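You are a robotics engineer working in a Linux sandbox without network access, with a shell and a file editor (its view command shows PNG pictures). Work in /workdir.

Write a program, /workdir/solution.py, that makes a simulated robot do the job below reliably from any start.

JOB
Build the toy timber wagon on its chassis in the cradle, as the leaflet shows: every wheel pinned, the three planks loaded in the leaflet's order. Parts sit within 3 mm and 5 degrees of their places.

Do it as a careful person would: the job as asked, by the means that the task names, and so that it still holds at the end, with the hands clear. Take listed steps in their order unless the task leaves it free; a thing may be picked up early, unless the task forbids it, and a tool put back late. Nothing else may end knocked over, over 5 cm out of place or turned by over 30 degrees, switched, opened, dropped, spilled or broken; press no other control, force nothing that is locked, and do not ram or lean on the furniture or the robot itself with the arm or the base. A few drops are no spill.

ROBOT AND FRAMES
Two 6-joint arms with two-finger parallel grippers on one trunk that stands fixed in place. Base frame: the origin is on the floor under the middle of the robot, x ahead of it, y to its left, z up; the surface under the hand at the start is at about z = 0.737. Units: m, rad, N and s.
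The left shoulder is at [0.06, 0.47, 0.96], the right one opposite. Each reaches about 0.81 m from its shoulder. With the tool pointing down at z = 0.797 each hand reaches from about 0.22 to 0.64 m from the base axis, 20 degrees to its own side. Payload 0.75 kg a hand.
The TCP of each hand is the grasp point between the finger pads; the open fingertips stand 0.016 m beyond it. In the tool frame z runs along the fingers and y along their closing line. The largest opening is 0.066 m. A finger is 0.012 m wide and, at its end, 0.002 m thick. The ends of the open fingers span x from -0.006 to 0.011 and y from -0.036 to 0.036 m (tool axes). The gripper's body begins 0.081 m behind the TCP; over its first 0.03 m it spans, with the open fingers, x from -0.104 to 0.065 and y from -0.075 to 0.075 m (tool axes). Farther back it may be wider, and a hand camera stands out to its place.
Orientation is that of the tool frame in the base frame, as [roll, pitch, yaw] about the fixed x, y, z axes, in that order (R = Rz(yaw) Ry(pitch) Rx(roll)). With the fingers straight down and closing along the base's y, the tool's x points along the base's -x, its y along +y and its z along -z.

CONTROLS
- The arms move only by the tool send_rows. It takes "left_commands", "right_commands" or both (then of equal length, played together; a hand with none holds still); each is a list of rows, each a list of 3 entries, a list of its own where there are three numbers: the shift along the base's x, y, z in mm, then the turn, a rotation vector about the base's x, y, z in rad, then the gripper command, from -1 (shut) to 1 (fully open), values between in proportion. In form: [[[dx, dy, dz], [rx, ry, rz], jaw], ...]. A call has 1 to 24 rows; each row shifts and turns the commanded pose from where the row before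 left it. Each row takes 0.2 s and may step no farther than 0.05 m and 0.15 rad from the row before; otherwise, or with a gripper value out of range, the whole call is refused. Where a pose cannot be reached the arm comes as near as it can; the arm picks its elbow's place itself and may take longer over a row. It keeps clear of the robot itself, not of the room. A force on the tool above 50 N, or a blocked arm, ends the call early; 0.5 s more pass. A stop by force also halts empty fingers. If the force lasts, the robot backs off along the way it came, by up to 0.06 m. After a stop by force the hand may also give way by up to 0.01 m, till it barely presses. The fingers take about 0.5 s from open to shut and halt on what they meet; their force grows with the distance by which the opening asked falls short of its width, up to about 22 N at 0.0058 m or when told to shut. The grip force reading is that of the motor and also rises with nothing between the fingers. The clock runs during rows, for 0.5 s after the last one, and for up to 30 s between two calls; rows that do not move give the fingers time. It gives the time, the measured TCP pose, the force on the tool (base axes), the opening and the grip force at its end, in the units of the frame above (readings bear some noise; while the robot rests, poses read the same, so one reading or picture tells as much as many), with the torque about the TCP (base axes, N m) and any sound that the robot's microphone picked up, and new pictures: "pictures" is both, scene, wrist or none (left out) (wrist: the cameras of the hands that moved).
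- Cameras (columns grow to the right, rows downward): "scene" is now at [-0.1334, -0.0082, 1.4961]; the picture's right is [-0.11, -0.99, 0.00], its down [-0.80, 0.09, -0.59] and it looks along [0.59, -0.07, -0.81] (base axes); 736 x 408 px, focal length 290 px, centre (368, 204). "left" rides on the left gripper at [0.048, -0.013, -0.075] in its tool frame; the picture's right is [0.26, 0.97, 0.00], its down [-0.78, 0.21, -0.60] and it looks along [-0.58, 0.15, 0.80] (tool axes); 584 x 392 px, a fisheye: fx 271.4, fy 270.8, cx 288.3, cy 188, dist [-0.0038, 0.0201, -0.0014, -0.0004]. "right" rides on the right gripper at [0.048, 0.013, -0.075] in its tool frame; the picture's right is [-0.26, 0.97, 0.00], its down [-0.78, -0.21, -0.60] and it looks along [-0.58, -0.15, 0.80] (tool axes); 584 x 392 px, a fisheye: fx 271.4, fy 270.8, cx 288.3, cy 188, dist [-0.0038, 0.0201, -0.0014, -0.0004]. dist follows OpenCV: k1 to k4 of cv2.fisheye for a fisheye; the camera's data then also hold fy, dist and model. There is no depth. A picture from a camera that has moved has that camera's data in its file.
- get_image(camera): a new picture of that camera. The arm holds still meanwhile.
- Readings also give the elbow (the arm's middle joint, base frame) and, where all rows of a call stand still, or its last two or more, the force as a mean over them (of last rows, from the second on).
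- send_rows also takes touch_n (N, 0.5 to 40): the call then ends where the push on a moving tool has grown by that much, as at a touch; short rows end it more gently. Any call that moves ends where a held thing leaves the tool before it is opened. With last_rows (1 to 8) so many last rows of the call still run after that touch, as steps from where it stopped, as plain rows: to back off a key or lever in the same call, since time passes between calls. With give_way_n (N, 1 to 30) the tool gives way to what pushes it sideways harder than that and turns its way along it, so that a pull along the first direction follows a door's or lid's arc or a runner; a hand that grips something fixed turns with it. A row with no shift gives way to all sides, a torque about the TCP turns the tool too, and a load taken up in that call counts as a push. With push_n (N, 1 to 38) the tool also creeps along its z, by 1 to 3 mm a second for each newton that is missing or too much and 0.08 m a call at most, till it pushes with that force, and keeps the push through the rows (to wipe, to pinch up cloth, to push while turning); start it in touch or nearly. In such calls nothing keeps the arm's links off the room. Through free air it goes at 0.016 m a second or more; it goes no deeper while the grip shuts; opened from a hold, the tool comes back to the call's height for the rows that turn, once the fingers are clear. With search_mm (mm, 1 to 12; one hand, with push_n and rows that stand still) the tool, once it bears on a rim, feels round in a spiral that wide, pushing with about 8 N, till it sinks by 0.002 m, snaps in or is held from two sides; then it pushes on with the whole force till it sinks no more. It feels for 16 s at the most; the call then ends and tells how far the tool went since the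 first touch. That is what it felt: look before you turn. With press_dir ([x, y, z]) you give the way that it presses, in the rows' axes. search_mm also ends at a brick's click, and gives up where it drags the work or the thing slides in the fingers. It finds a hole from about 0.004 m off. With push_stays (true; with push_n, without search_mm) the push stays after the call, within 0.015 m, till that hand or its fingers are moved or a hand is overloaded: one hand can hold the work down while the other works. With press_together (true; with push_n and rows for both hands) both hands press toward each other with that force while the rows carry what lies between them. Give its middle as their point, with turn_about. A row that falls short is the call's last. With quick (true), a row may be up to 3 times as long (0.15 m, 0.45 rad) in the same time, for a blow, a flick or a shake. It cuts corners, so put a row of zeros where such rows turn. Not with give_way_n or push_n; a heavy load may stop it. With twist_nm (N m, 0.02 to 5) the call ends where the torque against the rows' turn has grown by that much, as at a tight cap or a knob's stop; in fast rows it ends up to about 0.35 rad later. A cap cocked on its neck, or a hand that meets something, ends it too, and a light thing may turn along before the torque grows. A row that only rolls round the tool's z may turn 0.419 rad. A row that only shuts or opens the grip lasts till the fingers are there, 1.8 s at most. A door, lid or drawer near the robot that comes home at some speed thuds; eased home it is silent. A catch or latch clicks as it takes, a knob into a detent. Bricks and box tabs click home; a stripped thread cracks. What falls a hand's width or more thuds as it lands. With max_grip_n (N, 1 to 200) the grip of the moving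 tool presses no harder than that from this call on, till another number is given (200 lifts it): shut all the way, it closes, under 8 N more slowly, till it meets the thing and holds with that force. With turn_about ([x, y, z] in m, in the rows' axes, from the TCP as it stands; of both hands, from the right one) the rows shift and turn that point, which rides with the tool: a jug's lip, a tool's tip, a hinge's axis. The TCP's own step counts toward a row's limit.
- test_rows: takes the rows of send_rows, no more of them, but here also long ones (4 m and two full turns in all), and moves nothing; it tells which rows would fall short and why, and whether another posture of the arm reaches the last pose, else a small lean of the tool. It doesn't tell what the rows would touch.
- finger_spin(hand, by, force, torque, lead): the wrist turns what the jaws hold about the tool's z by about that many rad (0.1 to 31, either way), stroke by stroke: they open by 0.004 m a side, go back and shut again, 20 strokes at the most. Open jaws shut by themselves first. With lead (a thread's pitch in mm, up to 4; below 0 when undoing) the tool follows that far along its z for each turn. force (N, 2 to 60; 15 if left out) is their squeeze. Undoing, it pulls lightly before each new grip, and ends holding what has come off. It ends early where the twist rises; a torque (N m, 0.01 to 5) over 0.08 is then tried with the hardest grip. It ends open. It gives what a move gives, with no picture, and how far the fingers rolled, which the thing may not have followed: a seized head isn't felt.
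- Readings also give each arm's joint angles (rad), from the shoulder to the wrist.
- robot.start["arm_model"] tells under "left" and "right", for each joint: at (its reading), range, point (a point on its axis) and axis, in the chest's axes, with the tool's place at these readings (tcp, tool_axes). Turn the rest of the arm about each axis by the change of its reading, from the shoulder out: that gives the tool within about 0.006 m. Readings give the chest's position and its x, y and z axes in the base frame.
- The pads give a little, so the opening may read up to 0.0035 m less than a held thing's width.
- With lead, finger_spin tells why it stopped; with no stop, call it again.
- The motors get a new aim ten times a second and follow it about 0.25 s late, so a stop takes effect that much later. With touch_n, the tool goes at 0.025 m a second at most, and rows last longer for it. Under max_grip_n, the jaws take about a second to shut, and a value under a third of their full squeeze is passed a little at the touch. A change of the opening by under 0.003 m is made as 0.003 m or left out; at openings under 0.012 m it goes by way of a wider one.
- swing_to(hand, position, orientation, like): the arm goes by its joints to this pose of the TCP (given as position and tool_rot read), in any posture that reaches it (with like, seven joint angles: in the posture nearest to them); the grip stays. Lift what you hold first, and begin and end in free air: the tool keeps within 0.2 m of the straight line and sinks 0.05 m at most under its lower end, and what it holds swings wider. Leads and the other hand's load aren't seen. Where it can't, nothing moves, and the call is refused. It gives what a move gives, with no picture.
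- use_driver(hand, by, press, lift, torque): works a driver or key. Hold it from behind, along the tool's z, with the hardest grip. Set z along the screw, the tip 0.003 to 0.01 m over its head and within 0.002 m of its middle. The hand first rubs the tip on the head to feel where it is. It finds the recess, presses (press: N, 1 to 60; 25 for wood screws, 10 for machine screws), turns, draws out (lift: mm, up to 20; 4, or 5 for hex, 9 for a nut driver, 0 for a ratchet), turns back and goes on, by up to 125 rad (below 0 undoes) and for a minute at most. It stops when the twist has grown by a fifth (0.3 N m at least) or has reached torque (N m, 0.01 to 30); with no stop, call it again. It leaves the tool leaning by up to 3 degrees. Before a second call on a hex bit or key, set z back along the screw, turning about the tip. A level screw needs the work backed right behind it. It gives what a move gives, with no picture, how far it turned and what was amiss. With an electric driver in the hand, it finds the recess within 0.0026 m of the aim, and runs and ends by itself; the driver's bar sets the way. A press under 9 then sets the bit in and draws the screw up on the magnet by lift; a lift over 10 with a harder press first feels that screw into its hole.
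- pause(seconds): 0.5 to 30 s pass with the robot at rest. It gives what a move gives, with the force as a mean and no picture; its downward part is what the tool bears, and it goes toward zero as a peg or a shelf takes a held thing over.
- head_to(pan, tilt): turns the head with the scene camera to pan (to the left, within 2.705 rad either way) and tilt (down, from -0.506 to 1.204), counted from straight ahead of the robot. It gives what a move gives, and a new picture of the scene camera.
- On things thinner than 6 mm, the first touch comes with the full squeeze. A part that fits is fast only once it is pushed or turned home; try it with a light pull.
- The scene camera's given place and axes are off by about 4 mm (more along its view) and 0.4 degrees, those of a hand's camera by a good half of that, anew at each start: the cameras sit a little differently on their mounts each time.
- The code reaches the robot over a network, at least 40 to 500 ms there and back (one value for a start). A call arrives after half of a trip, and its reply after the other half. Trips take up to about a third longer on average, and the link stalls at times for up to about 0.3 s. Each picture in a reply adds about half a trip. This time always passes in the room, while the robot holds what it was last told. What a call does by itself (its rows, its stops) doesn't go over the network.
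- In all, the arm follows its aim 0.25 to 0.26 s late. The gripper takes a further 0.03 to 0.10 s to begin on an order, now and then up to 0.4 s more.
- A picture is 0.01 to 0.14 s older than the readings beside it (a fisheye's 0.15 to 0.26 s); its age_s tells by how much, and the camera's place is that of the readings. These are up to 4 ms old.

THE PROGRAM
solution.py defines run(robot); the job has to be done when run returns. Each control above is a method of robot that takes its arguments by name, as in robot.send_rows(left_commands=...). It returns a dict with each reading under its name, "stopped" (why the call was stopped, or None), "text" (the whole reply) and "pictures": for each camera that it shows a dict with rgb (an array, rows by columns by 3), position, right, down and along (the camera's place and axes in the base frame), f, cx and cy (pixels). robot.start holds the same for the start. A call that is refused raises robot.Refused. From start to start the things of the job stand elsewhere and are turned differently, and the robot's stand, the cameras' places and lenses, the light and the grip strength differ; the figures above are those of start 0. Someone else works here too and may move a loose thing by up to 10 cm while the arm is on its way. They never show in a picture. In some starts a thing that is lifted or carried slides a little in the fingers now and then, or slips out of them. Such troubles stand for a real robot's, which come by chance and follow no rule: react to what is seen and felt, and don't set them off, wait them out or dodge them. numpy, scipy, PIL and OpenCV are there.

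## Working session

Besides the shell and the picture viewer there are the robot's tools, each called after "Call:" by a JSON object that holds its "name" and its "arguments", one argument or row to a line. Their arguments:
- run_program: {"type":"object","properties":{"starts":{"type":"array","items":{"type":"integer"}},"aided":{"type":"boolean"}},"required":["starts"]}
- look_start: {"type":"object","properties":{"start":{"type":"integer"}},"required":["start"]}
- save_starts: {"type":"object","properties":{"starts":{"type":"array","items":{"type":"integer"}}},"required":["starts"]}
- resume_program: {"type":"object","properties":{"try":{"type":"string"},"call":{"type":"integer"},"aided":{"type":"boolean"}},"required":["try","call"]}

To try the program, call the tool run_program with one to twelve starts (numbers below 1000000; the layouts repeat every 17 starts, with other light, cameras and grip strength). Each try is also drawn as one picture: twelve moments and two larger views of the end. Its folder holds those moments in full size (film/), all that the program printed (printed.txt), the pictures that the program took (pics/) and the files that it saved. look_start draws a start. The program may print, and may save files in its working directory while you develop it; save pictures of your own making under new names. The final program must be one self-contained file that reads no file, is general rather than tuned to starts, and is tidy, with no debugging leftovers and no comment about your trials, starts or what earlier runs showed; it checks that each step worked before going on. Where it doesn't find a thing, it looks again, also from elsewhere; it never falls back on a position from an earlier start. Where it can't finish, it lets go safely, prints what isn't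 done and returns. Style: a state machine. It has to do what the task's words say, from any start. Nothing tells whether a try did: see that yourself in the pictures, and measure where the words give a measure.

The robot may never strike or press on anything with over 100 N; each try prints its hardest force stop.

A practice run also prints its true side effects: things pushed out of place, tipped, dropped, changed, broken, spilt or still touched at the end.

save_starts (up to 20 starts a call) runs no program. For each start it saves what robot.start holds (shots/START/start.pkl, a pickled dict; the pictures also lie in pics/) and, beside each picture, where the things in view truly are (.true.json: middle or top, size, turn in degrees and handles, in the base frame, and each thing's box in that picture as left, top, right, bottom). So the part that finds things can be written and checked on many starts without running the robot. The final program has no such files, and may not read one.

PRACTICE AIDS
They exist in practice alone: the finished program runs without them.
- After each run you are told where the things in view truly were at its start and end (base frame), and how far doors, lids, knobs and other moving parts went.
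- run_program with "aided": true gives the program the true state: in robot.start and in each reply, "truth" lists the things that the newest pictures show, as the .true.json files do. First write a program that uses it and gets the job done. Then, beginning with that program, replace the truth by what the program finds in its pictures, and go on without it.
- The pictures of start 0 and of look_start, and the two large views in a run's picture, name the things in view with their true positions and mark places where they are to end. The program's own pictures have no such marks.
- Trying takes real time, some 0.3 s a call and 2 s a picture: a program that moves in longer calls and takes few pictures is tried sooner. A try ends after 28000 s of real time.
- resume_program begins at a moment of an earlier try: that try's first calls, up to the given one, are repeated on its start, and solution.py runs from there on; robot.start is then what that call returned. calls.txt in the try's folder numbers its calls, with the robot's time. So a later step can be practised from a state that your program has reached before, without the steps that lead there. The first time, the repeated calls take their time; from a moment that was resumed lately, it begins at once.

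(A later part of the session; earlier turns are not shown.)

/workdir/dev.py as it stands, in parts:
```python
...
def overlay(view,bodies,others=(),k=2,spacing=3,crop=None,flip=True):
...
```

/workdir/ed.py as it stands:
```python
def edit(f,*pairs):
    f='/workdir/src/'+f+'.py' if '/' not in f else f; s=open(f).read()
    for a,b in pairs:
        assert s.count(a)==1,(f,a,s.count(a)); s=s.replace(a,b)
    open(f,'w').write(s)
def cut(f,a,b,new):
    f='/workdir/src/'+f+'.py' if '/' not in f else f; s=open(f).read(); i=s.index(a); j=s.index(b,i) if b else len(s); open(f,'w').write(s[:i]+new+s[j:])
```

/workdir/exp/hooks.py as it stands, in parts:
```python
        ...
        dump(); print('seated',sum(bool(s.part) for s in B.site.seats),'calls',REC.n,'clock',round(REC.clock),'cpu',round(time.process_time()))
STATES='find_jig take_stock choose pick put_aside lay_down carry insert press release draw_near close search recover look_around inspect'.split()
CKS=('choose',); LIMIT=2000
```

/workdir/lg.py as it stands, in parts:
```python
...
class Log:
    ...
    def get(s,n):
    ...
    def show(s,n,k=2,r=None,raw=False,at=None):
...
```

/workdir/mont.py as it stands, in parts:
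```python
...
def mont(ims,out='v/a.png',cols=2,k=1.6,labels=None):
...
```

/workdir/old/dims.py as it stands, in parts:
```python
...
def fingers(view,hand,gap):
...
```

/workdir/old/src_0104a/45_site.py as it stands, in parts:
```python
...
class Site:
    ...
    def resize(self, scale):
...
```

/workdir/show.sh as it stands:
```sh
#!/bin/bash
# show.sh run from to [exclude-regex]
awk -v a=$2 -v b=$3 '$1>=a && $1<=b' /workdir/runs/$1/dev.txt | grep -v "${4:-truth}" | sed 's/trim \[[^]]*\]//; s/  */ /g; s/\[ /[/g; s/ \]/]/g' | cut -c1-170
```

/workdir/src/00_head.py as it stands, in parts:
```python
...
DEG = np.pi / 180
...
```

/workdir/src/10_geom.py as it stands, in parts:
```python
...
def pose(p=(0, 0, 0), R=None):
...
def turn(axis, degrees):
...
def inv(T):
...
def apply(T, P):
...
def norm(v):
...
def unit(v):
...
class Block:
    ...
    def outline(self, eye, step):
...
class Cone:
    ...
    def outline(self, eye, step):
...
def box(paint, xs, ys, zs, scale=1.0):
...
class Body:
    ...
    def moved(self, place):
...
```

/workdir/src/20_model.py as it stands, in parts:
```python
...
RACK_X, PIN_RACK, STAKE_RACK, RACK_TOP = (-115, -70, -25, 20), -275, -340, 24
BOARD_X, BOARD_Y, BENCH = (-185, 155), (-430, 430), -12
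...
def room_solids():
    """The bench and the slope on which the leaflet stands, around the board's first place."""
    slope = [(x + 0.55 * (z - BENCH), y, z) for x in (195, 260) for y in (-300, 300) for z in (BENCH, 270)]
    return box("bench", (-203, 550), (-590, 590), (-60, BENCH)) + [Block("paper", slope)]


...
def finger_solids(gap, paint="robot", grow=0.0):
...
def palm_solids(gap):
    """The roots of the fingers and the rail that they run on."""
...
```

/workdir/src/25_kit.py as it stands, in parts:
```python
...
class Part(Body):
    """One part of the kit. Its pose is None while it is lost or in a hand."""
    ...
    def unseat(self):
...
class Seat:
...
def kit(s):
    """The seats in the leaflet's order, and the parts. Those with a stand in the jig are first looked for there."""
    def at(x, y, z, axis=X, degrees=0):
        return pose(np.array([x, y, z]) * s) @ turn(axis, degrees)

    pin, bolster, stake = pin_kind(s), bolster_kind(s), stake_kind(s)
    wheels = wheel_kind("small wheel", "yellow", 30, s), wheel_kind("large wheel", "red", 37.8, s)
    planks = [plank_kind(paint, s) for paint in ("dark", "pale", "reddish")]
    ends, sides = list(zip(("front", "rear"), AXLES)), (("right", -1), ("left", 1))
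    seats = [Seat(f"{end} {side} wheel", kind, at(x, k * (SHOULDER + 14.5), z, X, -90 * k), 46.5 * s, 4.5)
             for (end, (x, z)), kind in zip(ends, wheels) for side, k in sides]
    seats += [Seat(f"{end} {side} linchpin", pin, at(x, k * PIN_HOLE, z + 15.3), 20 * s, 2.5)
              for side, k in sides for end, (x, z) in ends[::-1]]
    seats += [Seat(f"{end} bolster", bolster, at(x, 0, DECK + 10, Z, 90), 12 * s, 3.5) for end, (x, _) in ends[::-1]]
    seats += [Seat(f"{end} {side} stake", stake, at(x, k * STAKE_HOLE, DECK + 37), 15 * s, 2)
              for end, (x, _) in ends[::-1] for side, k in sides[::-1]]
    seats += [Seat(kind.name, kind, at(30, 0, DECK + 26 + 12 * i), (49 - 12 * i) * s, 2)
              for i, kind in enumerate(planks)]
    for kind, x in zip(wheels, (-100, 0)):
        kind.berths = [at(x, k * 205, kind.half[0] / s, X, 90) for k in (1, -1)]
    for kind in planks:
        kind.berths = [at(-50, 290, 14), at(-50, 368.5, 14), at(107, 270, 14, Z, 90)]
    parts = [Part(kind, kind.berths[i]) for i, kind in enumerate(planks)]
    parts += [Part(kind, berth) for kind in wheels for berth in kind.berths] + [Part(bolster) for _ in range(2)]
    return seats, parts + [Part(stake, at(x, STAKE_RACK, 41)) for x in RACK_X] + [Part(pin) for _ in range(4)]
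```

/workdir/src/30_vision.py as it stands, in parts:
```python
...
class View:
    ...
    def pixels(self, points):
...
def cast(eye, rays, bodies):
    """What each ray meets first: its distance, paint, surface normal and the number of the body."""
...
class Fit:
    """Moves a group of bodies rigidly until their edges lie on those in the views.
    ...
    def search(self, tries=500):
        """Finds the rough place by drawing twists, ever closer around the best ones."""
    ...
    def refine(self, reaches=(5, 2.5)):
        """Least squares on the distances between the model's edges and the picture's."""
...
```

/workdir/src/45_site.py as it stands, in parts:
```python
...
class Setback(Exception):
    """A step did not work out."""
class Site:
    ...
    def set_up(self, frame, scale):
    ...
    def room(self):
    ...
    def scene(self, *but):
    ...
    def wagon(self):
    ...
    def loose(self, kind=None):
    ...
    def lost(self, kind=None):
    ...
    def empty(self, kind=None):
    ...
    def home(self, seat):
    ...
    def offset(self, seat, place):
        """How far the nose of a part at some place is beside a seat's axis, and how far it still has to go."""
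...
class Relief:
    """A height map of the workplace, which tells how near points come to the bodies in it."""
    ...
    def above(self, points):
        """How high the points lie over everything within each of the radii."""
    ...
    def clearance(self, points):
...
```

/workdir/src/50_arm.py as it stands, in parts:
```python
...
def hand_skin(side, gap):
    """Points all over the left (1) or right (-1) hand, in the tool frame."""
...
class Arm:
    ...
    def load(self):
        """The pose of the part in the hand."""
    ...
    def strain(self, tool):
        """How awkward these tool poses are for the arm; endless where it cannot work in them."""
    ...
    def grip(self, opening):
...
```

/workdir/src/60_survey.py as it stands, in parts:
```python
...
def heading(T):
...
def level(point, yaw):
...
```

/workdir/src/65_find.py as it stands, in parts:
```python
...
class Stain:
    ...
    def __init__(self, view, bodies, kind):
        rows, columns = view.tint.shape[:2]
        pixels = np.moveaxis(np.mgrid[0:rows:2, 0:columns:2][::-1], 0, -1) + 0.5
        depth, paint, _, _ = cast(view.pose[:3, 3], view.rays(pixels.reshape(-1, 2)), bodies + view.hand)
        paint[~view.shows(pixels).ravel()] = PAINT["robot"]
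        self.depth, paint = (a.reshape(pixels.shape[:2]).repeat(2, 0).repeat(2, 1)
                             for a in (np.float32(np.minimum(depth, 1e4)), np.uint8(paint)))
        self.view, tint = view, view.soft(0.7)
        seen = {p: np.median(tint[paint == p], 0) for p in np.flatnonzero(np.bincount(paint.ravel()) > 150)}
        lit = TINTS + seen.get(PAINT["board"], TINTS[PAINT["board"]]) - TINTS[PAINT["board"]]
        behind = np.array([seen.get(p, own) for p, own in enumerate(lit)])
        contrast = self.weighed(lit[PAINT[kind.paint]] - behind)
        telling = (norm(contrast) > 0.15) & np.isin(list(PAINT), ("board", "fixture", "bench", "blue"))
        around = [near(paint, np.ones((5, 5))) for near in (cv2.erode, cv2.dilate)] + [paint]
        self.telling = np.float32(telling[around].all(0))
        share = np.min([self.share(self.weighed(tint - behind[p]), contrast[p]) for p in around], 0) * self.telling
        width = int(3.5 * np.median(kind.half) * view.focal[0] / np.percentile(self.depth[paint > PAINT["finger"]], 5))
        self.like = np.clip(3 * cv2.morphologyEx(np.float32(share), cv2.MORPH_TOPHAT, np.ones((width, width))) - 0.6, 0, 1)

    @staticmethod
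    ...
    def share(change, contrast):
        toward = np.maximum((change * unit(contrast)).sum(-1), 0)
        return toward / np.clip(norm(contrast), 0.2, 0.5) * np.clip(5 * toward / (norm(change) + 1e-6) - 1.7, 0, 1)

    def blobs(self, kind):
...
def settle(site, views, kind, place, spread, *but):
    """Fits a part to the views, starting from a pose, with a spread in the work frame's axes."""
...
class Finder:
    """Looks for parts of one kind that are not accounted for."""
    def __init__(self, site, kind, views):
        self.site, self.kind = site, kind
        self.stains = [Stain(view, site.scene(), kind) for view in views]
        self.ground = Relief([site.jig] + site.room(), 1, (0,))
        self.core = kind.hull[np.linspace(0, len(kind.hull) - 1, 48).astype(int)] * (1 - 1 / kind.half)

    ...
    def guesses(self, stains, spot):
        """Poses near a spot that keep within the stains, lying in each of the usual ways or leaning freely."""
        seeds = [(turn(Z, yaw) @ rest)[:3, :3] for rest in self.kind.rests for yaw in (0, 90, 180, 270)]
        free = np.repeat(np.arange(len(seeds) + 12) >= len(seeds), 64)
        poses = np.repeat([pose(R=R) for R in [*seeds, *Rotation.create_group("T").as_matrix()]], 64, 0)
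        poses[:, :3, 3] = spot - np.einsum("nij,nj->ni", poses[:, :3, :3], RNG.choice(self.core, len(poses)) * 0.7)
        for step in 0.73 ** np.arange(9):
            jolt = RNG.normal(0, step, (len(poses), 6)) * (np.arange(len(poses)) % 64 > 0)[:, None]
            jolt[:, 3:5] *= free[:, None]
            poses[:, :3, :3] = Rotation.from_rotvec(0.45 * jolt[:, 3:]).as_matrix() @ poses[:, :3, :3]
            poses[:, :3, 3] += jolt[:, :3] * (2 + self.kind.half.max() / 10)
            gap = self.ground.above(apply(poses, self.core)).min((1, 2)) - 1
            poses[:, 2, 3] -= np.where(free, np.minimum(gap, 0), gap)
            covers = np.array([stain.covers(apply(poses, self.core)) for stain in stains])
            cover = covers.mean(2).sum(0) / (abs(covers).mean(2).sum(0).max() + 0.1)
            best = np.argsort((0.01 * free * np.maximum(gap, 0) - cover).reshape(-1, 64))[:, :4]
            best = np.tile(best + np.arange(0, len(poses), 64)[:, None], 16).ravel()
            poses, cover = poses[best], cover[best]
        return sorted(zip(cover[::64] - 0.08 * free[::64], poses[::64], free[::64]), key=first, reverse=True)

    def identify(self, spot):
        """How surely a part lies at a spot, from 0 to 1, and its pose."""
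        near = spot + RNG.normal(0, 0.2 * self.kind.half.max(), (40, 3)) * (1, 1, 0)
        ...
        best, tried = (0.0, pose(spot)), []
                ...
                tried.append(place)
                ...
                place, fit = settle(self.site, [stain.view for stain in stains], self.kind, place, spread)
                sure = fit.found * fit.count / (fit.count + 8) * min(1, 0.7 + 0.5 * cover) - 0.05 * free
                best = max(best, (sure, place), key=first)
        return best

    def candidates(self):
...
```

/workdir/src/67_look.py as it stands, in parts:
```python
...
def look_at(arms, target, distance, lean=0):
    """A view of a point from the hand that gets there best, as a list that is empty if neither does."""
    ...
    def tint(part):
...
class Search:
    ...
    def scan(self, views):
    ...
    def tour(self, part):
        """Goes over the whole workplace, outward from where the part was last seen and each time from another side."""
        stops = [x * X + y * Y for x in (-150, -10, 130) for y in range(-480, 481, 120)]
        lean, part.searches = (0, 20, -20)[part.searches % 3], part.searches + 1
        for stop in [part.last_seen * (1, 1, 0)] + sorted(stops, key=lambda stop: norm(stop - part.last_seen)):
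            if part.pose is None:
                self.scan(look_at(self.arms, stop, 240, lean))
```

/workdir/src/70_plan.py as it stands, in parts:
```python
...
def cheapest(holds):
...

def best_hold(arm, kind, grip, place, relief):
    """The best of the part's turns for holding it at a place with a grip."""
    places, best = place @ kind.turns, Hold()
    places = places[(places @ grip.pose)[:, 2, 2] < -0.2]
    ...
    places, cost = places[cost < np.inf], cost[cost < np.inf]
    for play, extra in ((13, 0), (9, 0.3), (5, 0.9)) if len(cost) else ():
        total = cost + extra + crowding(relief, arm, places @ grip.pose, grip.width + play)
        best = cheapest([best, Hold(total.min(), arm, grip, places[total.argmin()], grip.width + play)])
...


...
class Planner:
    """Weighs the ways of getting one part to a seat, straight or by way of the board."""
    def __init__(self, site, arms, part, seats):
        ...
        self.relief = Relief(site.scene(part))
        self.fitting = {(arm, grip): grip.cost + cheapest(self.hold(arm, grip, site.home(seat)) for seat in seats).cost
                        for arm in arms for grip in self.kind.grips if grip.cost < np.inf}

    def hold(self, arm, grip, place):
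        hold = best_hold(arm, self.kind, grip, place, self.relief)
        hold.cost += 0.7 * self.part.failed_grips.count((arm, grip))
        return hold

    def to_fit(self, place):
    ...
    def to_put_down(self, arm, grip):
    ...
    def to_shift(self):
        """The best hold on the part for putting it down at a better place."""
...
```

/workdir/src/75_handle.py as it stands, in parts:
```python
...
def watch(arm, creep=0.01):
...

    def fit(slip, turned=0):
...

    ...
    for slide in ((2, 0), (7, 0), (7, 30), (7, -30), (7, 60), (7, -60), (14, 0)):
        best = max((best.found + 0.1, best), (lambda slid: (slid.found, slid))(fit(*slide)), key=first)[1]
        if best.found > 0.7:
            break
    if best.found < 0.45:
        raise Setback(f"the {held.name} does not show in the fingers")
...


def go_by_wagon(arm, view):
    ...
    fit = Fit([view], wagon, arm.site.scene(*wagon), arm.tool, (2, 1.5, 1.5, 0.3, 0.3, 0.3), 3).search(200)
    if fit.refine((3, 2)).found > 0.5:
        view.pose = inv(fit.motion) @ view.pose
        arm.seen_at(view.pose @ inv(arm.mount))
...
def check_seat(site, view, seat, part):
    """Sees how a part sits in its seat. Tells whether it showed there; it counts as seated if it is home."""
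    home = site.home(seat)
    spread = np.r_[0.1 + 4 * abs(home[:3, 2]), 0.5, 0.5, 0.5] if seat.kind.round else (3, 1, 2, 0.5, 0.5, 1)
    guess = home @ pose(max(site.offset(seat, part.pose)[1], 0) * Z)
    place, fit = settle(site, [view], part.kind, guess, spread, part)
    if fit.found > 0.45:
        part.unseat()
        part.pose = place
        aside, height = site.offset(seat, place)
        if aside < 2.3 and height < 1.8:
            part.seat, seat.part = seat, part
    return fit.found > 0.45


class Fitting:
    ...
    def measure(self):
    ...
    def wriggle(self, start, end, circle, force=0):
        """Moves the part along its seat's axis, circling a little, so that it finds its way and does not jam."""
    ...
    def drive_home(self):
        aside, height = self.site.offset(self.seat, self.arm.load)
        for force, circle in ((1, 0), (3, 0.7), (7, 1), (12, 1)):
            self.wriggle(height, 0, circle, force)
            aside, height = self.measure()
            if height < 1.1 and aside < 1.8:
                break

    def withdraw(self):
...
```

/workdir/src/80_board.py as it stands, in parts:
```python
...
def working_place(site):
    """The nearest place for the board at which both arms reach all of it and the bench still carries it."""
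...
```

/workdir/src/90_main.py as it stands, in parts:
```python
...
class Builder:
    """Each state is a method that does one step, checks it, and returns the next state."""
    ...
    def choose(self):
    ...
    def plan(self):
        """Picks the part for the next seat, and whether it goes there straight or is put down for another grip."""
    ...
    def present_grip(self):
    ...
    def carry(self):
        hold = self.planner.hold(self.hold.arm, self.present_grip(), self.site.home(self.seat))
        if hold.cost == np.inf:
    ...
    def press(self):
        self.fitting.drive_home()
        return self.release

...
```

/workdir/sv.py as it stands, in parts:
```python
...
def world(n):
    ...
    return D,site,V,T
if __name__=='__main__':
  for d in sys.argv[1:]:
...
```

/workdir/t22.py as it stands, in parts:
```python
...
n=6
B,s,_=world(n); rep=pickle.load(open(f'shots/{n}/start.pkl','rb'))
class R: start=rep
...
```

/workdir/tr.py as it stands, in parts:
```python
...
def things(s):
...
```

```bash
cd /workdir && python3 - <<'E'
from ed import *
edit('65_find',
('''        toward = np.maximum((change * unit(contrast)).sum(-1), 0)
        return toward / np.clip(norm(contrast), 0.2, 0.5) * np.clip(5 * toward / (norm(change) + 1e-6) - 1.7, 0, 1)
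''','''        """How much of the contrast shows in a change of tint. Some of it has to show in the hue."""
        toward, hue = (np.maximum((change[..., i:] * unit(contrast[..., i:])).sum(-1), 0) for i in (0, 1))
        share = np.minimum(toward / np.clip(norm(contrast), 0.2, 0.5), hue / 0.14)
        return share * np.clip(5 * toward / (norm(change) + 1e-6) - 1.7, 0, 1)
'''),
('''        self.like = np.clip(3 * cv2.morphologyEx(np.float32(share), cv2.MORPH_TOPHAT, np.ones((width, width))) - 0.6, 0, 1)
''','''        narrow = cv2.morphologyEx(np.float32(share), cv2.MORPH_TOPHAT, np.ones((width, width)))
        self.like = np.clip(3 * narrow - 0.6, 0, 1)
'''),
('''        self.ground = Relief([site.jig] + site.room(), 1, (0,))
''','''        self.ground, self.props = Relief([site.jig] + site.room(), 1, (0,)), Relief(site.scene(), 2, (2,))
'''),
('''    def identify(self, spot):''','''    def lodgings(self, spot):
        """Poses near a spot in the jig's stands or on the way into a seat."""
        places = self.kind.berths + [self.site.home(seat) @ pose(height * Z) for seat in self.site.empty(self.kind)
                                     for height in np.arange(0, seat.depth, 5)]
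        return [place for place in places if norm(place[:3, 3] - spot) < self.kind.half.max() + 15]

    def cover(self, stains, poses):
        covers = np.array([stain.covers(apply(poses, self.core)) for stain in stains])
        return covers.mean(2).sum(0) / (abs(covers).mean(2).sum(0).max() + 0.1)

    def hover(self, place):
        """How far a part would have to fall or topple to rest on something."""
        points = apply(place, self.core)
        around = (points - points.mean(0)) * (1, 1, 0)
        return self.props.above(points[around @ unit(around[points[:, 2].argmin()]) < 5]).min()

    def identify(self, spot):'''),
('''            covers = np.array([stain.covers(apply(poses, self.core)) for stain in stains])
            cover = covers.mean(2).sum(0) / (abs(covers).mean(2).sum(0).max() + 0.1)
            best =''','''            cover = self.cover(stains, poses)
            best ='''),
('''        return sorted(zip(cover[::64] - 0.08 * free[::64], poses[::64], free[::64]), key=first, reverse=True)
''','''        lodgings = sorted(self.lodgings(spot), key=lambda place: -self.cover(stains, place[None])[0])[:1]
        poses, free = np.array([*poses[::64], *lodgings]), np.r_[free[::64], [True] * len(lodgings)]
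        return sorted(zip(self.cover(stains, poses) - 0.08 * free, poses, free), key=first, reverse=True)
'''),
('''                sure = fit.found * fit.count / (fit.count + 8) * min(1, 0.7 + 0.5 * cover) - 0.05 * free
                best = max(best, (sure, place), key=first)
''','''                sure = fit.found * fit.count / (fit.count + 8) * min(1, 0.7 + 0.5 * self.cover(stains, place[None])[0])
                best = max(best, (sure - free * np.clip(0.025 * self.hover(place), 0.05, 0.3), place), key=first)
'''))
edit('25_kit',('''    parts = [Part(kind, kind.berths[i]) for i, kind in enumerate(planks)]
''','''    stake.berths = [at(x, STAKE_RACK, 41) for x in RACK_X]
    parts = [Part(kind, kind.berths[i]) for i, kind in enumerate(planks)]
'''),("[Part(stake, at(x, STAKE_RACK, 41)) for x in RACK_X]","[Part(stake, berth) for berth in stake.berths]"))
E
cat > t25.py <<'E'
# finder for stakes on single tour views
from lg import *
for run,N in (('013_start6',[655,665,676,681,713,717,733,740,757,768,777,795,805,816,833,839,845,859,(661,663)]),('013_start15',[421,437,443,449,455,474,503,510,553,(445,447)])):
    g=Log('data/logs/'+run)
    for n in N:
        G=[g.get(k) for k in np.atleast_1d(n)]; l,v,site,_=G[0]; t0=time.time()
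        kind=site.parts[9].kind; T=[apply(inv(site.frame),np.array(t['centre'])*1000) for t in l['truth'] if 'stake' in t['name'] and 'centre' in t]
        C=Finder(site,kind,[x[1] for x in G]).candidates()
        print(n,len(C),' '.join('%.2f%s'%(q,'T' if T and min(norm(P[:3,3]-t) for t in T)<9 else str(P[:3,3].round().astype(int))) for q,P in C if q>0.35),'%.1fs'%(time.time()-t0))
E
python3 t25.py
```

```text
655 2 0.37[-116 -132   13] 0.9s
665 2 0.77T 0.7s
676 1 0.81T 0.6s
681 0  0.5s
713 2 0.59T 0.7s
717 2  0.7s
733 2 0.76T 0.8s
740 2 0.70[-84   1  61] 0.8s
757 0  0.5s
768 2 0.75T 0.8s
777 2 0.63[228 192  -7] 0.8s
795 0  0.5s
805 2 0.57[-160  464  -11] 0.8s
816 3 0.39[-194 -422   16] 0.35[-162 -402    5] 0.9s
833 1 0.61[231 191  -7] 0.6s
839 1  0.7s
845 2 0.44[-172  550   -7] 0.8s
859 1 0.66[-142  532   18] 0.6s
(661, 663) 2 0.82T 1.2s
421 4 0.80T 1.1s
437 1  0.6s
443 2  0.7s
449 1 0.44T 0.6s
455 1 0.75T 0.6s
474 0  0.4s
503 4 0.62[-68 467 -11] 0.60T 0.51[-68 472 -11] 0.9s
510 0  0.4s
553 5 0.62T 1.1s
(445, 447) 3 0.72T 0.72T 1.4s
```

```bash
cd /workdir && cat > t26.py <<'E'
from lg import *
ims=[]
for run,N in (('013_start6',[740,(779,781),859,(661,663)]),('013_start15',[437,503,(445,447)])):
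    g=Log('data/logs/'+run)
    for n in N:
        G=[g.get(k) for k in np.atleast_1d(n)]; l,v,site,_=G[0]
        kind=site.parts[9].kind; F=Finder(site,kind,[x[1] for x in G]); C=F.candidates(); q,P=C[0] if C else (0,pose())
        _,f=settle(site,[x[1] for x in G],kind,P,[.1]*6)
        print(n,'%.2f'%q,'found %.2f count %d cover %.2f'%(f.found,f.count,F.cover(F.stains,P[None])[0]),P[:3,3])
        for x in G: ims.append(overlay(x[1],[Part(kind,P)],site.scene(),k=2.5,crop=(x[1].pixels(P[:3,3]),65)))
mont(ims,cols=4,k=1)
E
python3 t26.py
```

```text
740 0.45 found 0.69 count 18 cover 0.80 [-65.07  -2.3   51.21]
(779, 781) 0.70 found 0.75 count 113 cover 0.92 [228.01 192.82  -7.09]
859 0.64 found 0.85 count 34 cover 0.82 [-142.02  530.03   18.69]
(661, 663) 0.81 found 0.89 count 90 cover 0.86 [-112.6  -131.43    5.01]
437 0.33 found 0.77 count 35 cover 0.61 [107.05 124.94  24.53]
503 0.65 found 0.87 count 23 cover 0.66 [120.74 109.66   4.88]
(445, 447) 0.72 found 0.84 count 92 cover 0.46 [120.29 109.84   4.96]
```

View /workdir/v/a.png

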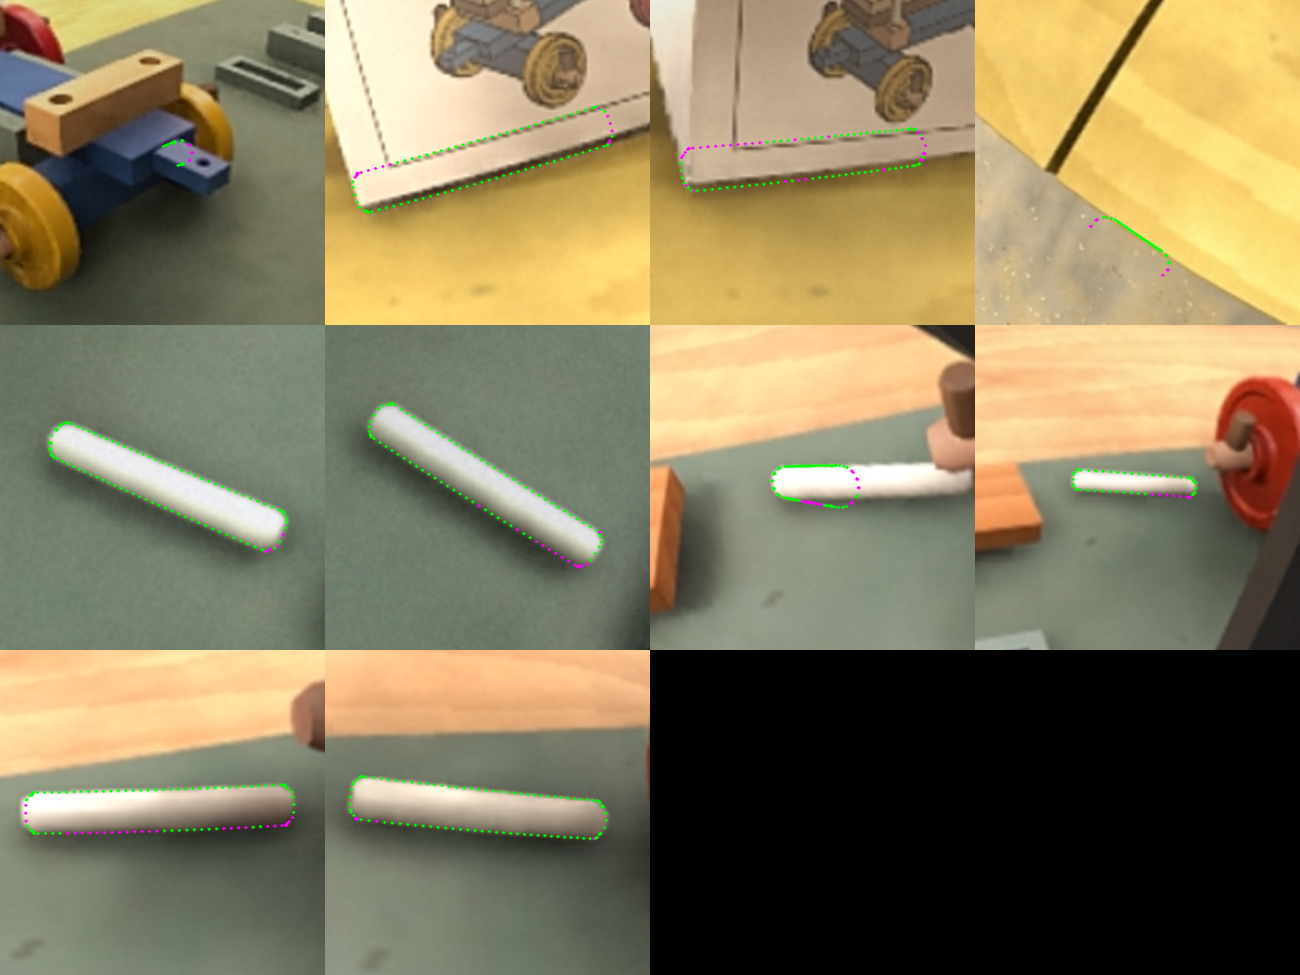

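```bash
cd /workdir && python3 - <<'E'
from ed import *
edit('20_model',("for x in (195, 260)","for x in (183, 260)"),("box(\"bench\", (-203, 550)","box(\"bench\", (-200, 550)"))
edit('67_look',
('''        stops = [x * X + y * Y for x in (-150, -10, 130) for y in range(-480, 481, 120)]
        lean, part.searches = (0, 20, -20)[part.searches % 3], part.searches + 1
        for stop in [part.last_seen * (1, 1, 0)] + sorted(stops, key=lambda stop: norm(stop - part.last_seen)):
            if part.pose is None:
                self.scan(look_at(self.arms, stop, 240, lean))
''','''        stops = [x * X + y * Y for x in (-130, 60) for y in range(-455, 456, 130)]
        lean, part.searches = (0, 20, -20)[part.searches % 3], part.searches + 1
        for stop in [part.last_seen * (1, 1, 0)] + sorted(stops, key=lambda stop: norm(stop - part.last_seen)):
            if part.pose is None:
                self.scan(look_at(self.arms, stop, 260, lean))
'''))
edit('70_plan',
('''def best_hold(arm, kind, grip, place, relief):
    """The best of the part's turns for holding it at a place with a grip."""
''','''def blindness(arm, tools, gap, marks):
    """The cost of how little the hand's camera sees of some marks, past the fingers."""
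    eye, points = arm.mount[:3, 3], (marks - tools[:, None, :3, 3]) @ tools[:, :3, :3]
    rays = unit(points - eye)
    hidden = cast(eye, rays.reshape(-1, 3), [Body("hand", finger_solids(gap) + palm_solids(gap), pose())])[3] >= 0
    shown = (abs(rays @ arm.mount[:3, :3] - Z) < (0.8, 0.6, 0.45)).all(-1) & ~hidden.reshape(rays.shape[:2])
    return 2.5 * np.exp(-12 * (shown * 120 / np.maximum(norm(points - eye), 80)).mean(1))


def best_hold(arm, kind, grip, place, relief, marks):
    """The best of the part's turns for holding it at a place with a grip, with some marks in view."""
'''),
('''    for play, extra in ((13, 0), (9, 0.3), (5, 0.9)) if len(cost) else ():
''','''    if not len(cost):
        return best
    if len(marks):
        cost += blindness(arm, places @ grip.pose, grip.width, marks)
    for play, extra in ((13, 0), (9, 0.3), (5, 0.9)):
'''),
('''        self.fitting = {(arm, grip): grip.cost + cheapest(self.hold(arm, grip, site.home(seat)) for seat in seats).cost
''','''        self.marks = np.vstack([apply(body.pose, points) for body in site.wagon() for solid in body.solids
                                if solid.paint != "hole" for points, _ in solid.outline(1e3 * Z, 25)])[::3]
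        self.fitting = {(arm, grip): grip.cost + cheapest(self.at_seat(arm, grip, seat) for seat in seats).cost
'''),
('''    def hold(self, arm, grip, place):
        hold = best_hold(arm, self.kind, grip, place, self.relief)
        hold.cost += 0.7 * self.part.failed_grips.count((arm, grip))
        return hold
''','''    def hold(self, arm, grip, place, marks=()):
        hold = best_hold(arm, self.kind, grip, place, self.relief, marks)
        hold.cost += 0.7 * self.part.failed_grips.count((arm, grip))
        return hold

    def at_seat(self, arm, grip, seat):
        return self.hold(arm, grip, self.site.home(seat), self.marks)
'''))
edit('90_main',("hold = self.planner.hold(self.hold.arm, self.present_grip(), self.site.home(self.seat))","hold = self.planner.at_seat(self.hold.arm, self.present_grip(), self.seat)"),
('''        self.fitting.drive_home()
        return self.release''','''        if self.fitting.drive_home() > 0.4 * self.seat.depth:
            raise Setback(f"the {self.seat.name} is stuck on its way")
        return self.release'''))
edit('75_handle',
('''        aside, height = self.site.offset(self.seat, self.arm.load)
        for force, circle in ((1, 0), (3, 0.7), (7, 1), (12, 1)):
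            self.wriggle(height, 0, circle, force)
            aside, height = self.measure()
            if height < 1.1 and aside < 1.8:
                break
''','''        """Pushes ever harder, but sideways less than would slide the board. Gives the way that is left to go."""
        height = self.site.offset(self.seat, self.arm.load)[1]
        for force, circle in ((1, 0), (3, 0.7), (6, 1), (10, 1.3)):
            self.wriggle(height, 0, circle, min(force, 4 + 6 * self.site.home(self.seat)[2, 2]))
            height = self.measure()[1]
            if height < 1.1:
                break
        return height
'''),
('''        best = max((best.found + 0.1, best), (lambda slid: (slid.found, slid))(fit(*slide)), key=first)[1]
        if best.found > 0.7:
            break
''','''        slid = fit(*slide)
        if slid.found > best.found + 0.12:
            best = slid
        if best.found > 0.7:
            break
'''),
('''    home = site.home(seat)
    spread = np.r_[0.1 + 4 * abs(home[:3, 2]), 0.5, 0.5, 0.5] if seat.kind.round else (3, 1, 2, 0.5, 0.5, 1)
    guess = home @ pose(max(site.offset(seat, part.pose)[1], 0) * Z)
    place, fit = settle(site, [view], part.kind, guess, spread, part)
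    if fit.found > 0.45:
        part.unseat()
        part.pose = place
        aside, height = site.offset(seat, place)
        if aside < 2.3 and height < 1.8:
            part.seat, seat.part = seat, part
    return fit.found > 0.45
''','''    guess = site.home(seat) @ pose(max(site.offset(seat, part.pose)[1], 0) * Z)
    pivot = guess @ pose(min(seat.depth / 2 - seat.kind.half[2], 0) * Z)
    spread = (0.2, 0.2, 3, 2, 2, 0.1) if seat.kind.round else (3, 1, 2, 0.5, 0.5, 1)
    fit = Fit([view], [part.moved(guess)], site.scene(part), pivot, spread, 2.5).search(250).refine((3, 2))
    if fit.found < 0.5 or fit.count < 12:
        return False
    part.unseat()
    part.pose = fit.motion @ guess
    aside, height = site.offset(seat, part.pose)
    if aside < 2.3 and height < 1.8:
        part.seat, seat.part = seat, part
    return True
'''),
("    if fit.refine((3, 2)).found > 0.5:\n        view.pose","    if fit.refine((3, 2)).found > 0.5 and fit.count > 35:\n        view.pose"))
E
cat > t13.py <<'E'
from sv import *
import sys
V='-v' in sys.argv
def build(n):
    B,s,_=world(n); rep=pickle.load(open(f'shots/{n}/start.pkl','rb'))
    class R: start=rep
    b=Builder(R); site=b.site; site.set_up(level(B[:3,3],heading(B)),s)
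    for t in things(n):
        p=apply(inv(B),np.array(t['centre'])*1000); yaw=t['yaw']-heading(B)/DEG
        if 'bols' in t['name']: P=pose((*p[:2],10*s))@turn(Z,yaw)
        elif 'linch' in t['name']: P=pose((*p[:2],5.45*s+(BENCH*s if p[2]<0 else 0)) if t['tilt']==90 else p)@turn(Z,yaw-90)@turn(Y,t['tilt'])@pose((0,0,10*s))
        else: continue
        next(q for q in site.parts if q.pose is None and q.name in t['name']).pose=P
    for p in site.lost(): p.pose=pose((100,-400,5))@turn(Y,90)
    return b
if __name__=='__main__':
  for n in map(int,[a for a in sys.argv[1:] if a!='-v']):
    b=build(n); site=b.site; out=[]; t0=time.time()
    for k in range(40):
        try:
            st=b.choose()
            if st.__name__=='draw_near': site.frame=working_place(site); b.drawn=True; continue
            if st.__name__=='plan': st=b.plan()
            if st.__name__!='pick': break
        except (Setback,ValueError) as e:
            seat=site.empty()[0]; p=site.loose(seat.kind)[0]; out.append('NOWAY %s %s'%(seat.name,p.pose[:3,3].round())); p.pose=site.home(seat); p.seat=seat; seat.part=p; continue
        h=b.hold; part=b.planner.part
        h2=b.planner.at_seat(h.arm,h.grip,b.seat) if b.seat else b.planner.to_put_down(h.arm,h.grip)
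        bl=blindness(h.arm,(h2.place@h.grip.pose)[None],h.grip.width,b.planner.marks)[0] if b.seat else 0
        if V: print('%-14s'%part.name,part.pose[:2,3].round(),'->',b.seat.name if b.seat else (h2.place[:3,3].round(),h2.place[:3,2].round(1)),h.arm.side,'%.2f %.2f blind %.2f'%(h.cost,h2.cost,bl),'g',part.kind.grips.index(h.grip),'play %d %d'%(h.opening-h.grip.width,h2.opening-h.grip.width),(h.place@h.grip.pose)[:3,2].round(1),(h2.place@h.grip.pose)[:3,2].round(1))
        out.append('%s%s%d%s%.0f%s'%(part.name.split()[-1][0],h.arm.side[0].upper(),part.kind.grips.index(h.grip),':' if b.seat else '~',h.cost,'b' if bl>1 else ''))
        part.pose=h2.place
        if b.seat: part.seat=b.seat; b.seat.part=part
    print(n,*out,'%.0fs'%(time.time()-t0),flush=True)
E
python3 t13.py -v 15
```

```text
small wheel    [ -99. -202.] -> front right wheel right 0.78 0.77 blind 0.01 g 0 play 12 12 [-0. -0. -1.] [ 0.9 -0.  -0.5]
small wheel    [-99. 202.] -> front left wheel left 0.78 0.77 blind 0.00 g 0 play 12 12 [-0. -0. -1.] [ 0.9 -0.  -0.5]
large wheel    [   0. -202.] -> rear right wheel right 1.04 1.04 blind 0.06 g 0 play 12 8 [-0. -0. -1.] [ 0.6 -0.  -0.8]
large wheel    [  0. 202.] -> rear left wheel left 0.50 0.49 blind 0.19 g 0 play 12 12 [-0. -0. -1.] [ 0.6  0.  -0.8]
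linchpin       [-161. -176.] -> rear right linchpin right 1.34 0.48 blind 0.01 g 4 play 13 13 [ 0.6  0.2 -0.8] [ 0.1  0.8 -0.6]
linchpin       [-163. -218.] -> front right linchpin right 3.04 0.67 blind 0.15 g 4 play 9 13 [ 0.5  0.3 -0.8] [ 0.   0.8 -0.6]
linchpin       [-125.    2.] -> (array([-90., 122.,   5.]), array([0.7, 0.7, 0. ])) left 1.21 0.88 blind 0.00 g 18 play 13 13 [ 0.2  0.2 -1. ] [ 0.2  0.2 -1. ]
linchpin       [-90. 122.] -> rear left linchpin left 0.81 0.50 blind 0.03 g 4 play 13 13 [-0.4 -0.4 -0.8] [ 0.3 -0.8 -0.6]
linchpin       [ 133. -236.] -> (array([-90., 122.,   5.]), array([0., 1., 0.])) right 4.68 4.09 blind 0.00 g 19 play 13 9 [ 0.4  0.3 -0.9] [ 0.2  0.5 -0.9]
linchpin       [-90. 122.] -> front left linchpin left 1.08 0.73 blind 0.23 g 4 play 13 13 [-0.  -0.6 -0.8] [-0.  -0.8 -0.6]
bolster        [-152.   91.] -> rear bolster left 3.17 1.47 blind 0.00 g 29 play 13 13 [ 0.3 -0.7 -0.6] [-0.  -0.8 -0.6]
bolster        [-143. -137.] -> front bolster right 0.56 0.26 blind 0.02 g 13 play 13 13 [-0.5 -0.1 -0.9] [ 0.   0.5 -0.9]
stake          [  20. -336.] -> rear left stake right 1.98 1.39 blind 0.13 g 3 play 13 13 [-0.2  0.7 -0.7] [ 0.5  0.5 -0.7]
stake          [ -25. -336.] -> rear right stake right 1.12 0.52 blind 0.04 g 3 play 13 13 [-0.2  0.7 -0.7] [ 0.6  0.3 -0.7]
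stake          [ -69. -336.] -> front left stake right 0.47 0.20 blind 0.01 g 2 play 13 13 [ 0.1  0.5 -0.9] [ 0.2  0.4 -0.9]
stake          [-113. -336.] -> front right stake right 0.33 0.23 blind 0.02 g 1 play 13 13 [ 0.2 -0.2 -1. ] [ 0.2  0.2 -1. ]
dark plank     [-49. 286.] -> dark plank left 1.58 1.25 blind 0.02 g 13 play 13 13 [-0.5  0.  -0.9] [ 0.5  0.  -0.9]
pale plank     [-49. 364.] -> pale plank left 1.20 0.87 blind 0.01 g 13 play 13 13 [-0.5  0.  -0.9] [ 0.5  0.  -0.9]
reddish plank  [106. 266.] -> reddish plank left 1.10 0.48 blind 0.00 g 19 play 13 13 [-0.  -0.6 -0.8] [ 0.6  0.  -0.8]
15 wR0:1 wL0:1 wR0:1 wL0:0 lR4:1 lR4:3 lL18~1 lL4:1 lR19~5 lL4:1 bL29:3 bR13:1 sR3:2 sR3:1 sR2:0 sR1:0 pL13:2 pL13:1 pL19:1 16s
```

```bash
cd /workdir && (OMP_NUM_THREADS=1 python3 t13.py 0 1 2 3 4 5 6 7 > /tmp/a.txt 2>&1 &) ; OMP_NUM_THREADS=1 python3 t13.py 8 9 10 11 12 13 14 16 > /tmp/b.txt 2>&1; sleep 15; cat /tmp/a.txt /tmp/b.txt
```

```text
0 wR0:1 wL0:1 wR0:1 wL0:0 lR3:1 lR12:5 lR17~1 lL3:1 lR21~5 lL4:2 bL10~3 bR23:2 bL9:0 sR3:2 sR7:1 sR2:0 sR1:0 pL13:1 pL13:1 pL15:1 17s
1 lR15~1 bR4~0 wR0:1 wL0:1 wR0:1 wL0:0 lR4:2 lR11:5 lL14~6 lL4:1 lR28~8 lL12:4 bR24:2 bL8:0 sR3:1 sR2:1 sR2:0 sR1:0 pL9:1 pL13:1 pL13:2 19s
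2 bL5~0 wR0:1 wL0:1 wR0:1 wL0:0 lR4:1 lR3:1 lR27~1 lL3:1 NOWAY front left linchpin [-135. -329.    5.] bL13:1 bL6:0 sR3:2 sR3:1 sR2:0 sR1:0 pL9:1 pL13:1 pL13:1 17s
3 wR0:1 wL0:1 wR0:1 wL0:1 lR4:1 lR4:2 lR27~1 lL4:1 lR27~1 lL4:1 bL23:3 bR13:1 sR3:2 sR3:1 sR2:0 sR1:0 pL13:2 pL13:1 pL19:1 14s
4 wR0:1 wL0:1 wR0:1 wL0:0 lR5:2 lR12:4 lR27~2 lL4:1 lR20~5 lL4:1 bR14:2 bL6:0 sR7:1 sR2:1 sR2:0 sR1:0 pL9:1 pL13:1 pL12:2 18s
5 lR8~1 bL11~1 wR0:1 wL0:1 wR0:2 wL0:0 lR4:1 lR3:3 lR27~1 lL4:1 lR15~1 lL4:1 bL27:2 bR13:1 sR4:3 sR8:1 sR2:1 sR2:0 pL9:1 pL13:1 pL15:1 17s
6 bL0~0 lR28~1 wR0:1 wL0:1 wR0:2 wL0:0 lR4:1 lR4:2 lR21~4 lL3:1 lR4~5 lL4:1 bL23:2 bR14:1 sR4:3 sR3:1 sR2:1 sR2:0 pL9:2 pL13:1 pL15:1 21s
7 wR0:1 wL0:1 wR0:2 wL0:0 lR4:1 lR4:2 lR27~1 lL4:1 lR27~1 lL4:1 bL19:2 bR15:1 sR4:3 sR3:1 sR2:1 sR2:0 pL13:1 pL13:1 pL15:1 18s
8 lL8~1 bR4~1 wR0:1 wL0:1 wR0:1 wL0:1 lR5:2 lR3:3 lR28~5 lL12:4 lR5~8 lL11:3 bR21:2 bL12:1 sR3:2 sR2:1 sR2:0 sR1:0 pL13:2 pL13:1 pL15:2 17s
9 wR0:1 wL0:1 wR0:2 wL0:0 lR4:1 lR12:4 lR27~2 lL3:1 lR27~3 lL4:1 bL11:2 bR19:1 sR4:3 sR3:2 sR2:0 sR2:0 pL12:2 pL13:1 pL19:1 18s
10 lR27~2 wR0:1 wL0:1 wR0:1 wL0:1 lR4:1 lR3:1 lR15~2 lL4:2 lR18~2 lL4:2 bL22:2 bR13:1 sR3:2 sR7:1 sR2:0 sR1:0 pL13:2 pL13:1 pL19:1 15s
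11 wR0:1 wL0:1 wR0:1 wL0:1 lR4:1 lR10:2 lR27~1 lL3:1 lR15~2 lL4:1 bL28:2 NOWAY front bolster [ 140. -195.   10.] sR3:2 sR7:1 sR2:0 sR1:0 pL13:2 pL13:1 pL19:1 15s
12 wR0:1 wL0:1 wR0:2 wL0:0 lR3:1 lR3:1 lR15~1 lL4:1 lR16~1 lL3:1 bL27:2 bL7:0 sR3:2 sR8:1 sR2:1 sR2:0 pL13:1 pL13:1 pL13:1 15s
13 lR27~2 wR0:1 wL0:1 wR0:2 wL0:0 lR4:1 lR4:1 lL27~1 lL3:1 lR27~7 lL3:3 bL20:2 bL7:0 sR4:3 sR3:1 sR2:1 sR2:0 pL13:1 pL13:1 pL15:1 20s
14 bR5~1 lR28~1 wR0:1 wL0:1 wR0:1 wL0:0 lR5:1 lR4:1 lR28~4 lL4:2 NOWAY front left linchpin [   1. -247.    5.] bR22:3 bL8:0 sR3:2 sR7:1 sR2:0 sR1:0 pL13:1 pL13:1 pL19:1 17s
16 wR0:1 wL0:1 wR0:1 wL0:0 lR4:1 lR17~1 lR3:1 lR21~2 lL5:1 lR17~2 lL3:1 bL13:1 bR14:1 sR3:2 sR3:1 sR2:0 sR1:0 pL9:1 pL13:1 pL13:1 19s
```

```bash
cd /workdir && cat > t27.py <<'E'
from t13 import *
for n,xy in ((2,(-135,-329)),(11,(140,-195)),(14,(1,-247)),(1,(-122,-340)),(8,(-125,-275)),(13,(9,-290))):
    b=build(n); site=b.site; site.frame=working_place(site)
    for seat,p in zip(site.seats[:4],site.parts[3:7]): p.pose=site.home(seat); p.seat=seat; seat.part=p
    part=min(site.loose(),key=lambda p:norm(p.pose[:2,3]-xy)); P=Planner(site,b.arms,part,site.empty(part.kind)); arm=b.arms[0]
    print(n,'scale %.3f'%site.scale,part.pose[:3,3],part.pose[:3,2],'stages',len(P.stages),'shift %.1f'%P.to_shift().cost)
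    R=[]
    for i,g in enumerate(part.kind.grips):
        T=part.pose@part.kind.turns@g.pose; T=T[T[:,2,2]<-0.2]
        if not len(T): continue
        st=arm.strain(T)
        for play in (9,5,3):
            pts=hand_skin(arm.sign,round(g.width+play)); behind=16-pts[:,2]
            room=(P.relief.clearance(apply(T,pts)+np.outer(np.maximum(3.5-behind/8,0),Z))/(1.5+.045*behind))
            j=np.argmax(room.min(1)-(np.minimum(st,50))/20); R.append((room.min(1)[j]-min(st[j],50)/20,i,play,room.min(1)[j],st[j],pts[room[j].argmin()],T[j,:3,2]))
    for r in sorted(R,key=first,reverse=True)[:4]: print('   g%d play %d room %.2f strain %.1f'%r[1:5],r[5],r[6])
E
python3 t27.py
```

```text
2 scale 0.954 [-134.63  -329.026    5.197] [0.355 0.935 0.   ] stages 12 shift inf
   g27 play 9 room 0.00 strain 0.0 [-12.424  25.018 -16.294] [-0.467  0.178 -0.866]
   g27 play 5 room 0.00 strain 0.0 [-12.424  23.018 -16.294] [-0.467  0.178 -0.866]
   g27 play 3 room 0.00 strain 0.0 [-12.424  22.018 -16.294] [-0.467  0.178 -0.866]
   g11 play 9 room 0.00 strain 0.0 [ -8.682 -11.512  -5.529] [-0.024 -0.493 -0.87 ]
11 scale 0.968 [ 140.36  -194.832    9.685] [0. 0. 1.] stages 12 shift inf
   g42 play 9 room 5.93 strain inf [ 8.8 15.  16. ] [-0.072  0.249 -0.966]
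   g42 play 5 room 5.93 strain inf [ 8.8 13.  16. ] [-0.072  0.249 -0.966]
   g42 play 3 room 5.93 strain inf [ 8.8 12.  16. ] [-0.072  0.249 -0.966]
   g43 play 9 room 5.93 strain inf [ -1.2 -15.   16. ] [-0.072  0.249 -0.966]
14 scale 0.976 [   1.496 -246.55     5.319] [-0.271 -0.963  0.   ] stages 12 shift inf
   g18 play 5 room 0.25 strain 0.0 [ 10.988 -14.071   5.235] [ 0.248 -0.339 -0.908]
   g18 play 3 room 0.25 strain 0.0 [ 10.988 -13.071   5.235] [ 0.248 -0.339 -0.908]
   g18 play 9 room 0.00 strain 0.0 [ 11.718 -17.594   1.647] [ 0.091 -0.295 -0.951]
   g16 play 9 room 0.00 strain 0.0 [ 12.447 -11.676  -1.941] [ 0.167 -0.047 -0.985]
1 scale 0.964 [-121.741 -356.166    5.253] [ 0.615 -0.789  0.   ] stages 12 shift 1.0
   g10 play 5 room 2.53 strain 0.0 [-1.2  8.  16. ] [-0.353  0.452 -0.819]
   g10 play 3 room 2.53 strain 0.0 [-1.2  7.  16. ] [-0.353  0.452 -0.819]
   g11 play 3 room 2.53 strain 0.0 [-1.2  7.  16. ] [-0.289  0.37  -0.883]
   g4 play 3 room 2.53 strain 0.5 [ 8.8  7.  16. ] [-0.353  0.452 -0.819]
8 scale 0.929 [-135.57  -282.347    5.063] [-0.988 -0.157  0.   ] stages 12 shift 1.7
   g14 play 3 room 1.66 strain 0.1 [ 8.8  8.  16. ] [ 0.282 -0.125 -0.951]
   g15 play 3 room 1.55 strain 0.1 [ 29.   36.5 -44. ] [ 0.027 -0.171 -0.985]
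   g14 play 5 room 1.54 strain 0.1 [ 8.8  9.  16. ] [ 0.282 -0.125 -0.951]
   g15 play 5 room 1.54 strain 0.1 [-1.2 -9.  16. ] [ 0.027 -0.171 -0.985]
13 scale 0.992 [  -0.295 -297.77     5.406] [-0.993 -0.118  0.   ] stages 12 shift 4.3
   g27 play 9 room 0.36 strain 0.1 [ 15.5   39.75 -44.  ] [-0.04  0.34 -0.94]
   g27 play 5 room 0.36 strain 0.1 [ 15.5   37.75 -44.  ] [-0.04  0.34 -0.94]
   g27 play 3 room 0.36 strain 0.1 [ 15.5   36.75 -44.  ] [-0.04  0.34 -0.94]
   g16 play 9 room 0.00 strain 0.0 [-7.435 19.118 -1.941] [-0.021  0.172 -0.985]
```

```bash
cd /workdir && ./show.sh 013_start14 0 140 | grep "ident linchpin 2"; cat > t28.py <<'E'
from lg import *
g=Log('data/logs/013_start14'); ims=[]
site=g.get(g.L[40]['n'])[2]; P=min([p for p in site.parts[-4:] if p.pose is not None],key=lambda p:norm(p.pose[:2,3]-(5,-237))).pose; print(P)
L=sorted([l for l in g.L[12:150] if 'file' in l],key=lambda l:norm(l['pose'][:3,3]+l['pose'][:3,2]*150-P[:3,3]))
for l in L[:3]: ims.append(g.show(l['n'],2.5,80,True,P[:3,3]))
im=cv2.imread('shots/2/pics/000_right.png')[::-1,::-1]; ims.append(cv2.resize(im,(596,400)))
cv2.imwrite('v/a.png',np.hstack(ims))
E
python3 t28.py
```

```text
43 ident linchpin 2 0.95 [72.8 -144.7 5.6] tilt 90 true-seen [2.2 3.7 0.5] tilt 90
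47 ident linchpin 2 0.93 [66.3 -370.8 5.5] tilt 90 true-seen [2.1 4.1 0.7] tilt 90
51 ident linchpin 2 0.91 [1.6 -246.6 5.5] tilt 90 true-seen [1.8 3.9 0.6] tilt 90
55 ident linchpin 2 0.93 [18.4 -376.8 5.3] tilt 89 true-seen [2. 3.5 0.9] tilt 90
[[   0.      0.96   -0.27    2.57]
 [   0.     -0.27   -0.96 -246.51]
 [  -1.      0.     -0.      5.58]
 [   0.      0.      0.      1.  ]]
```

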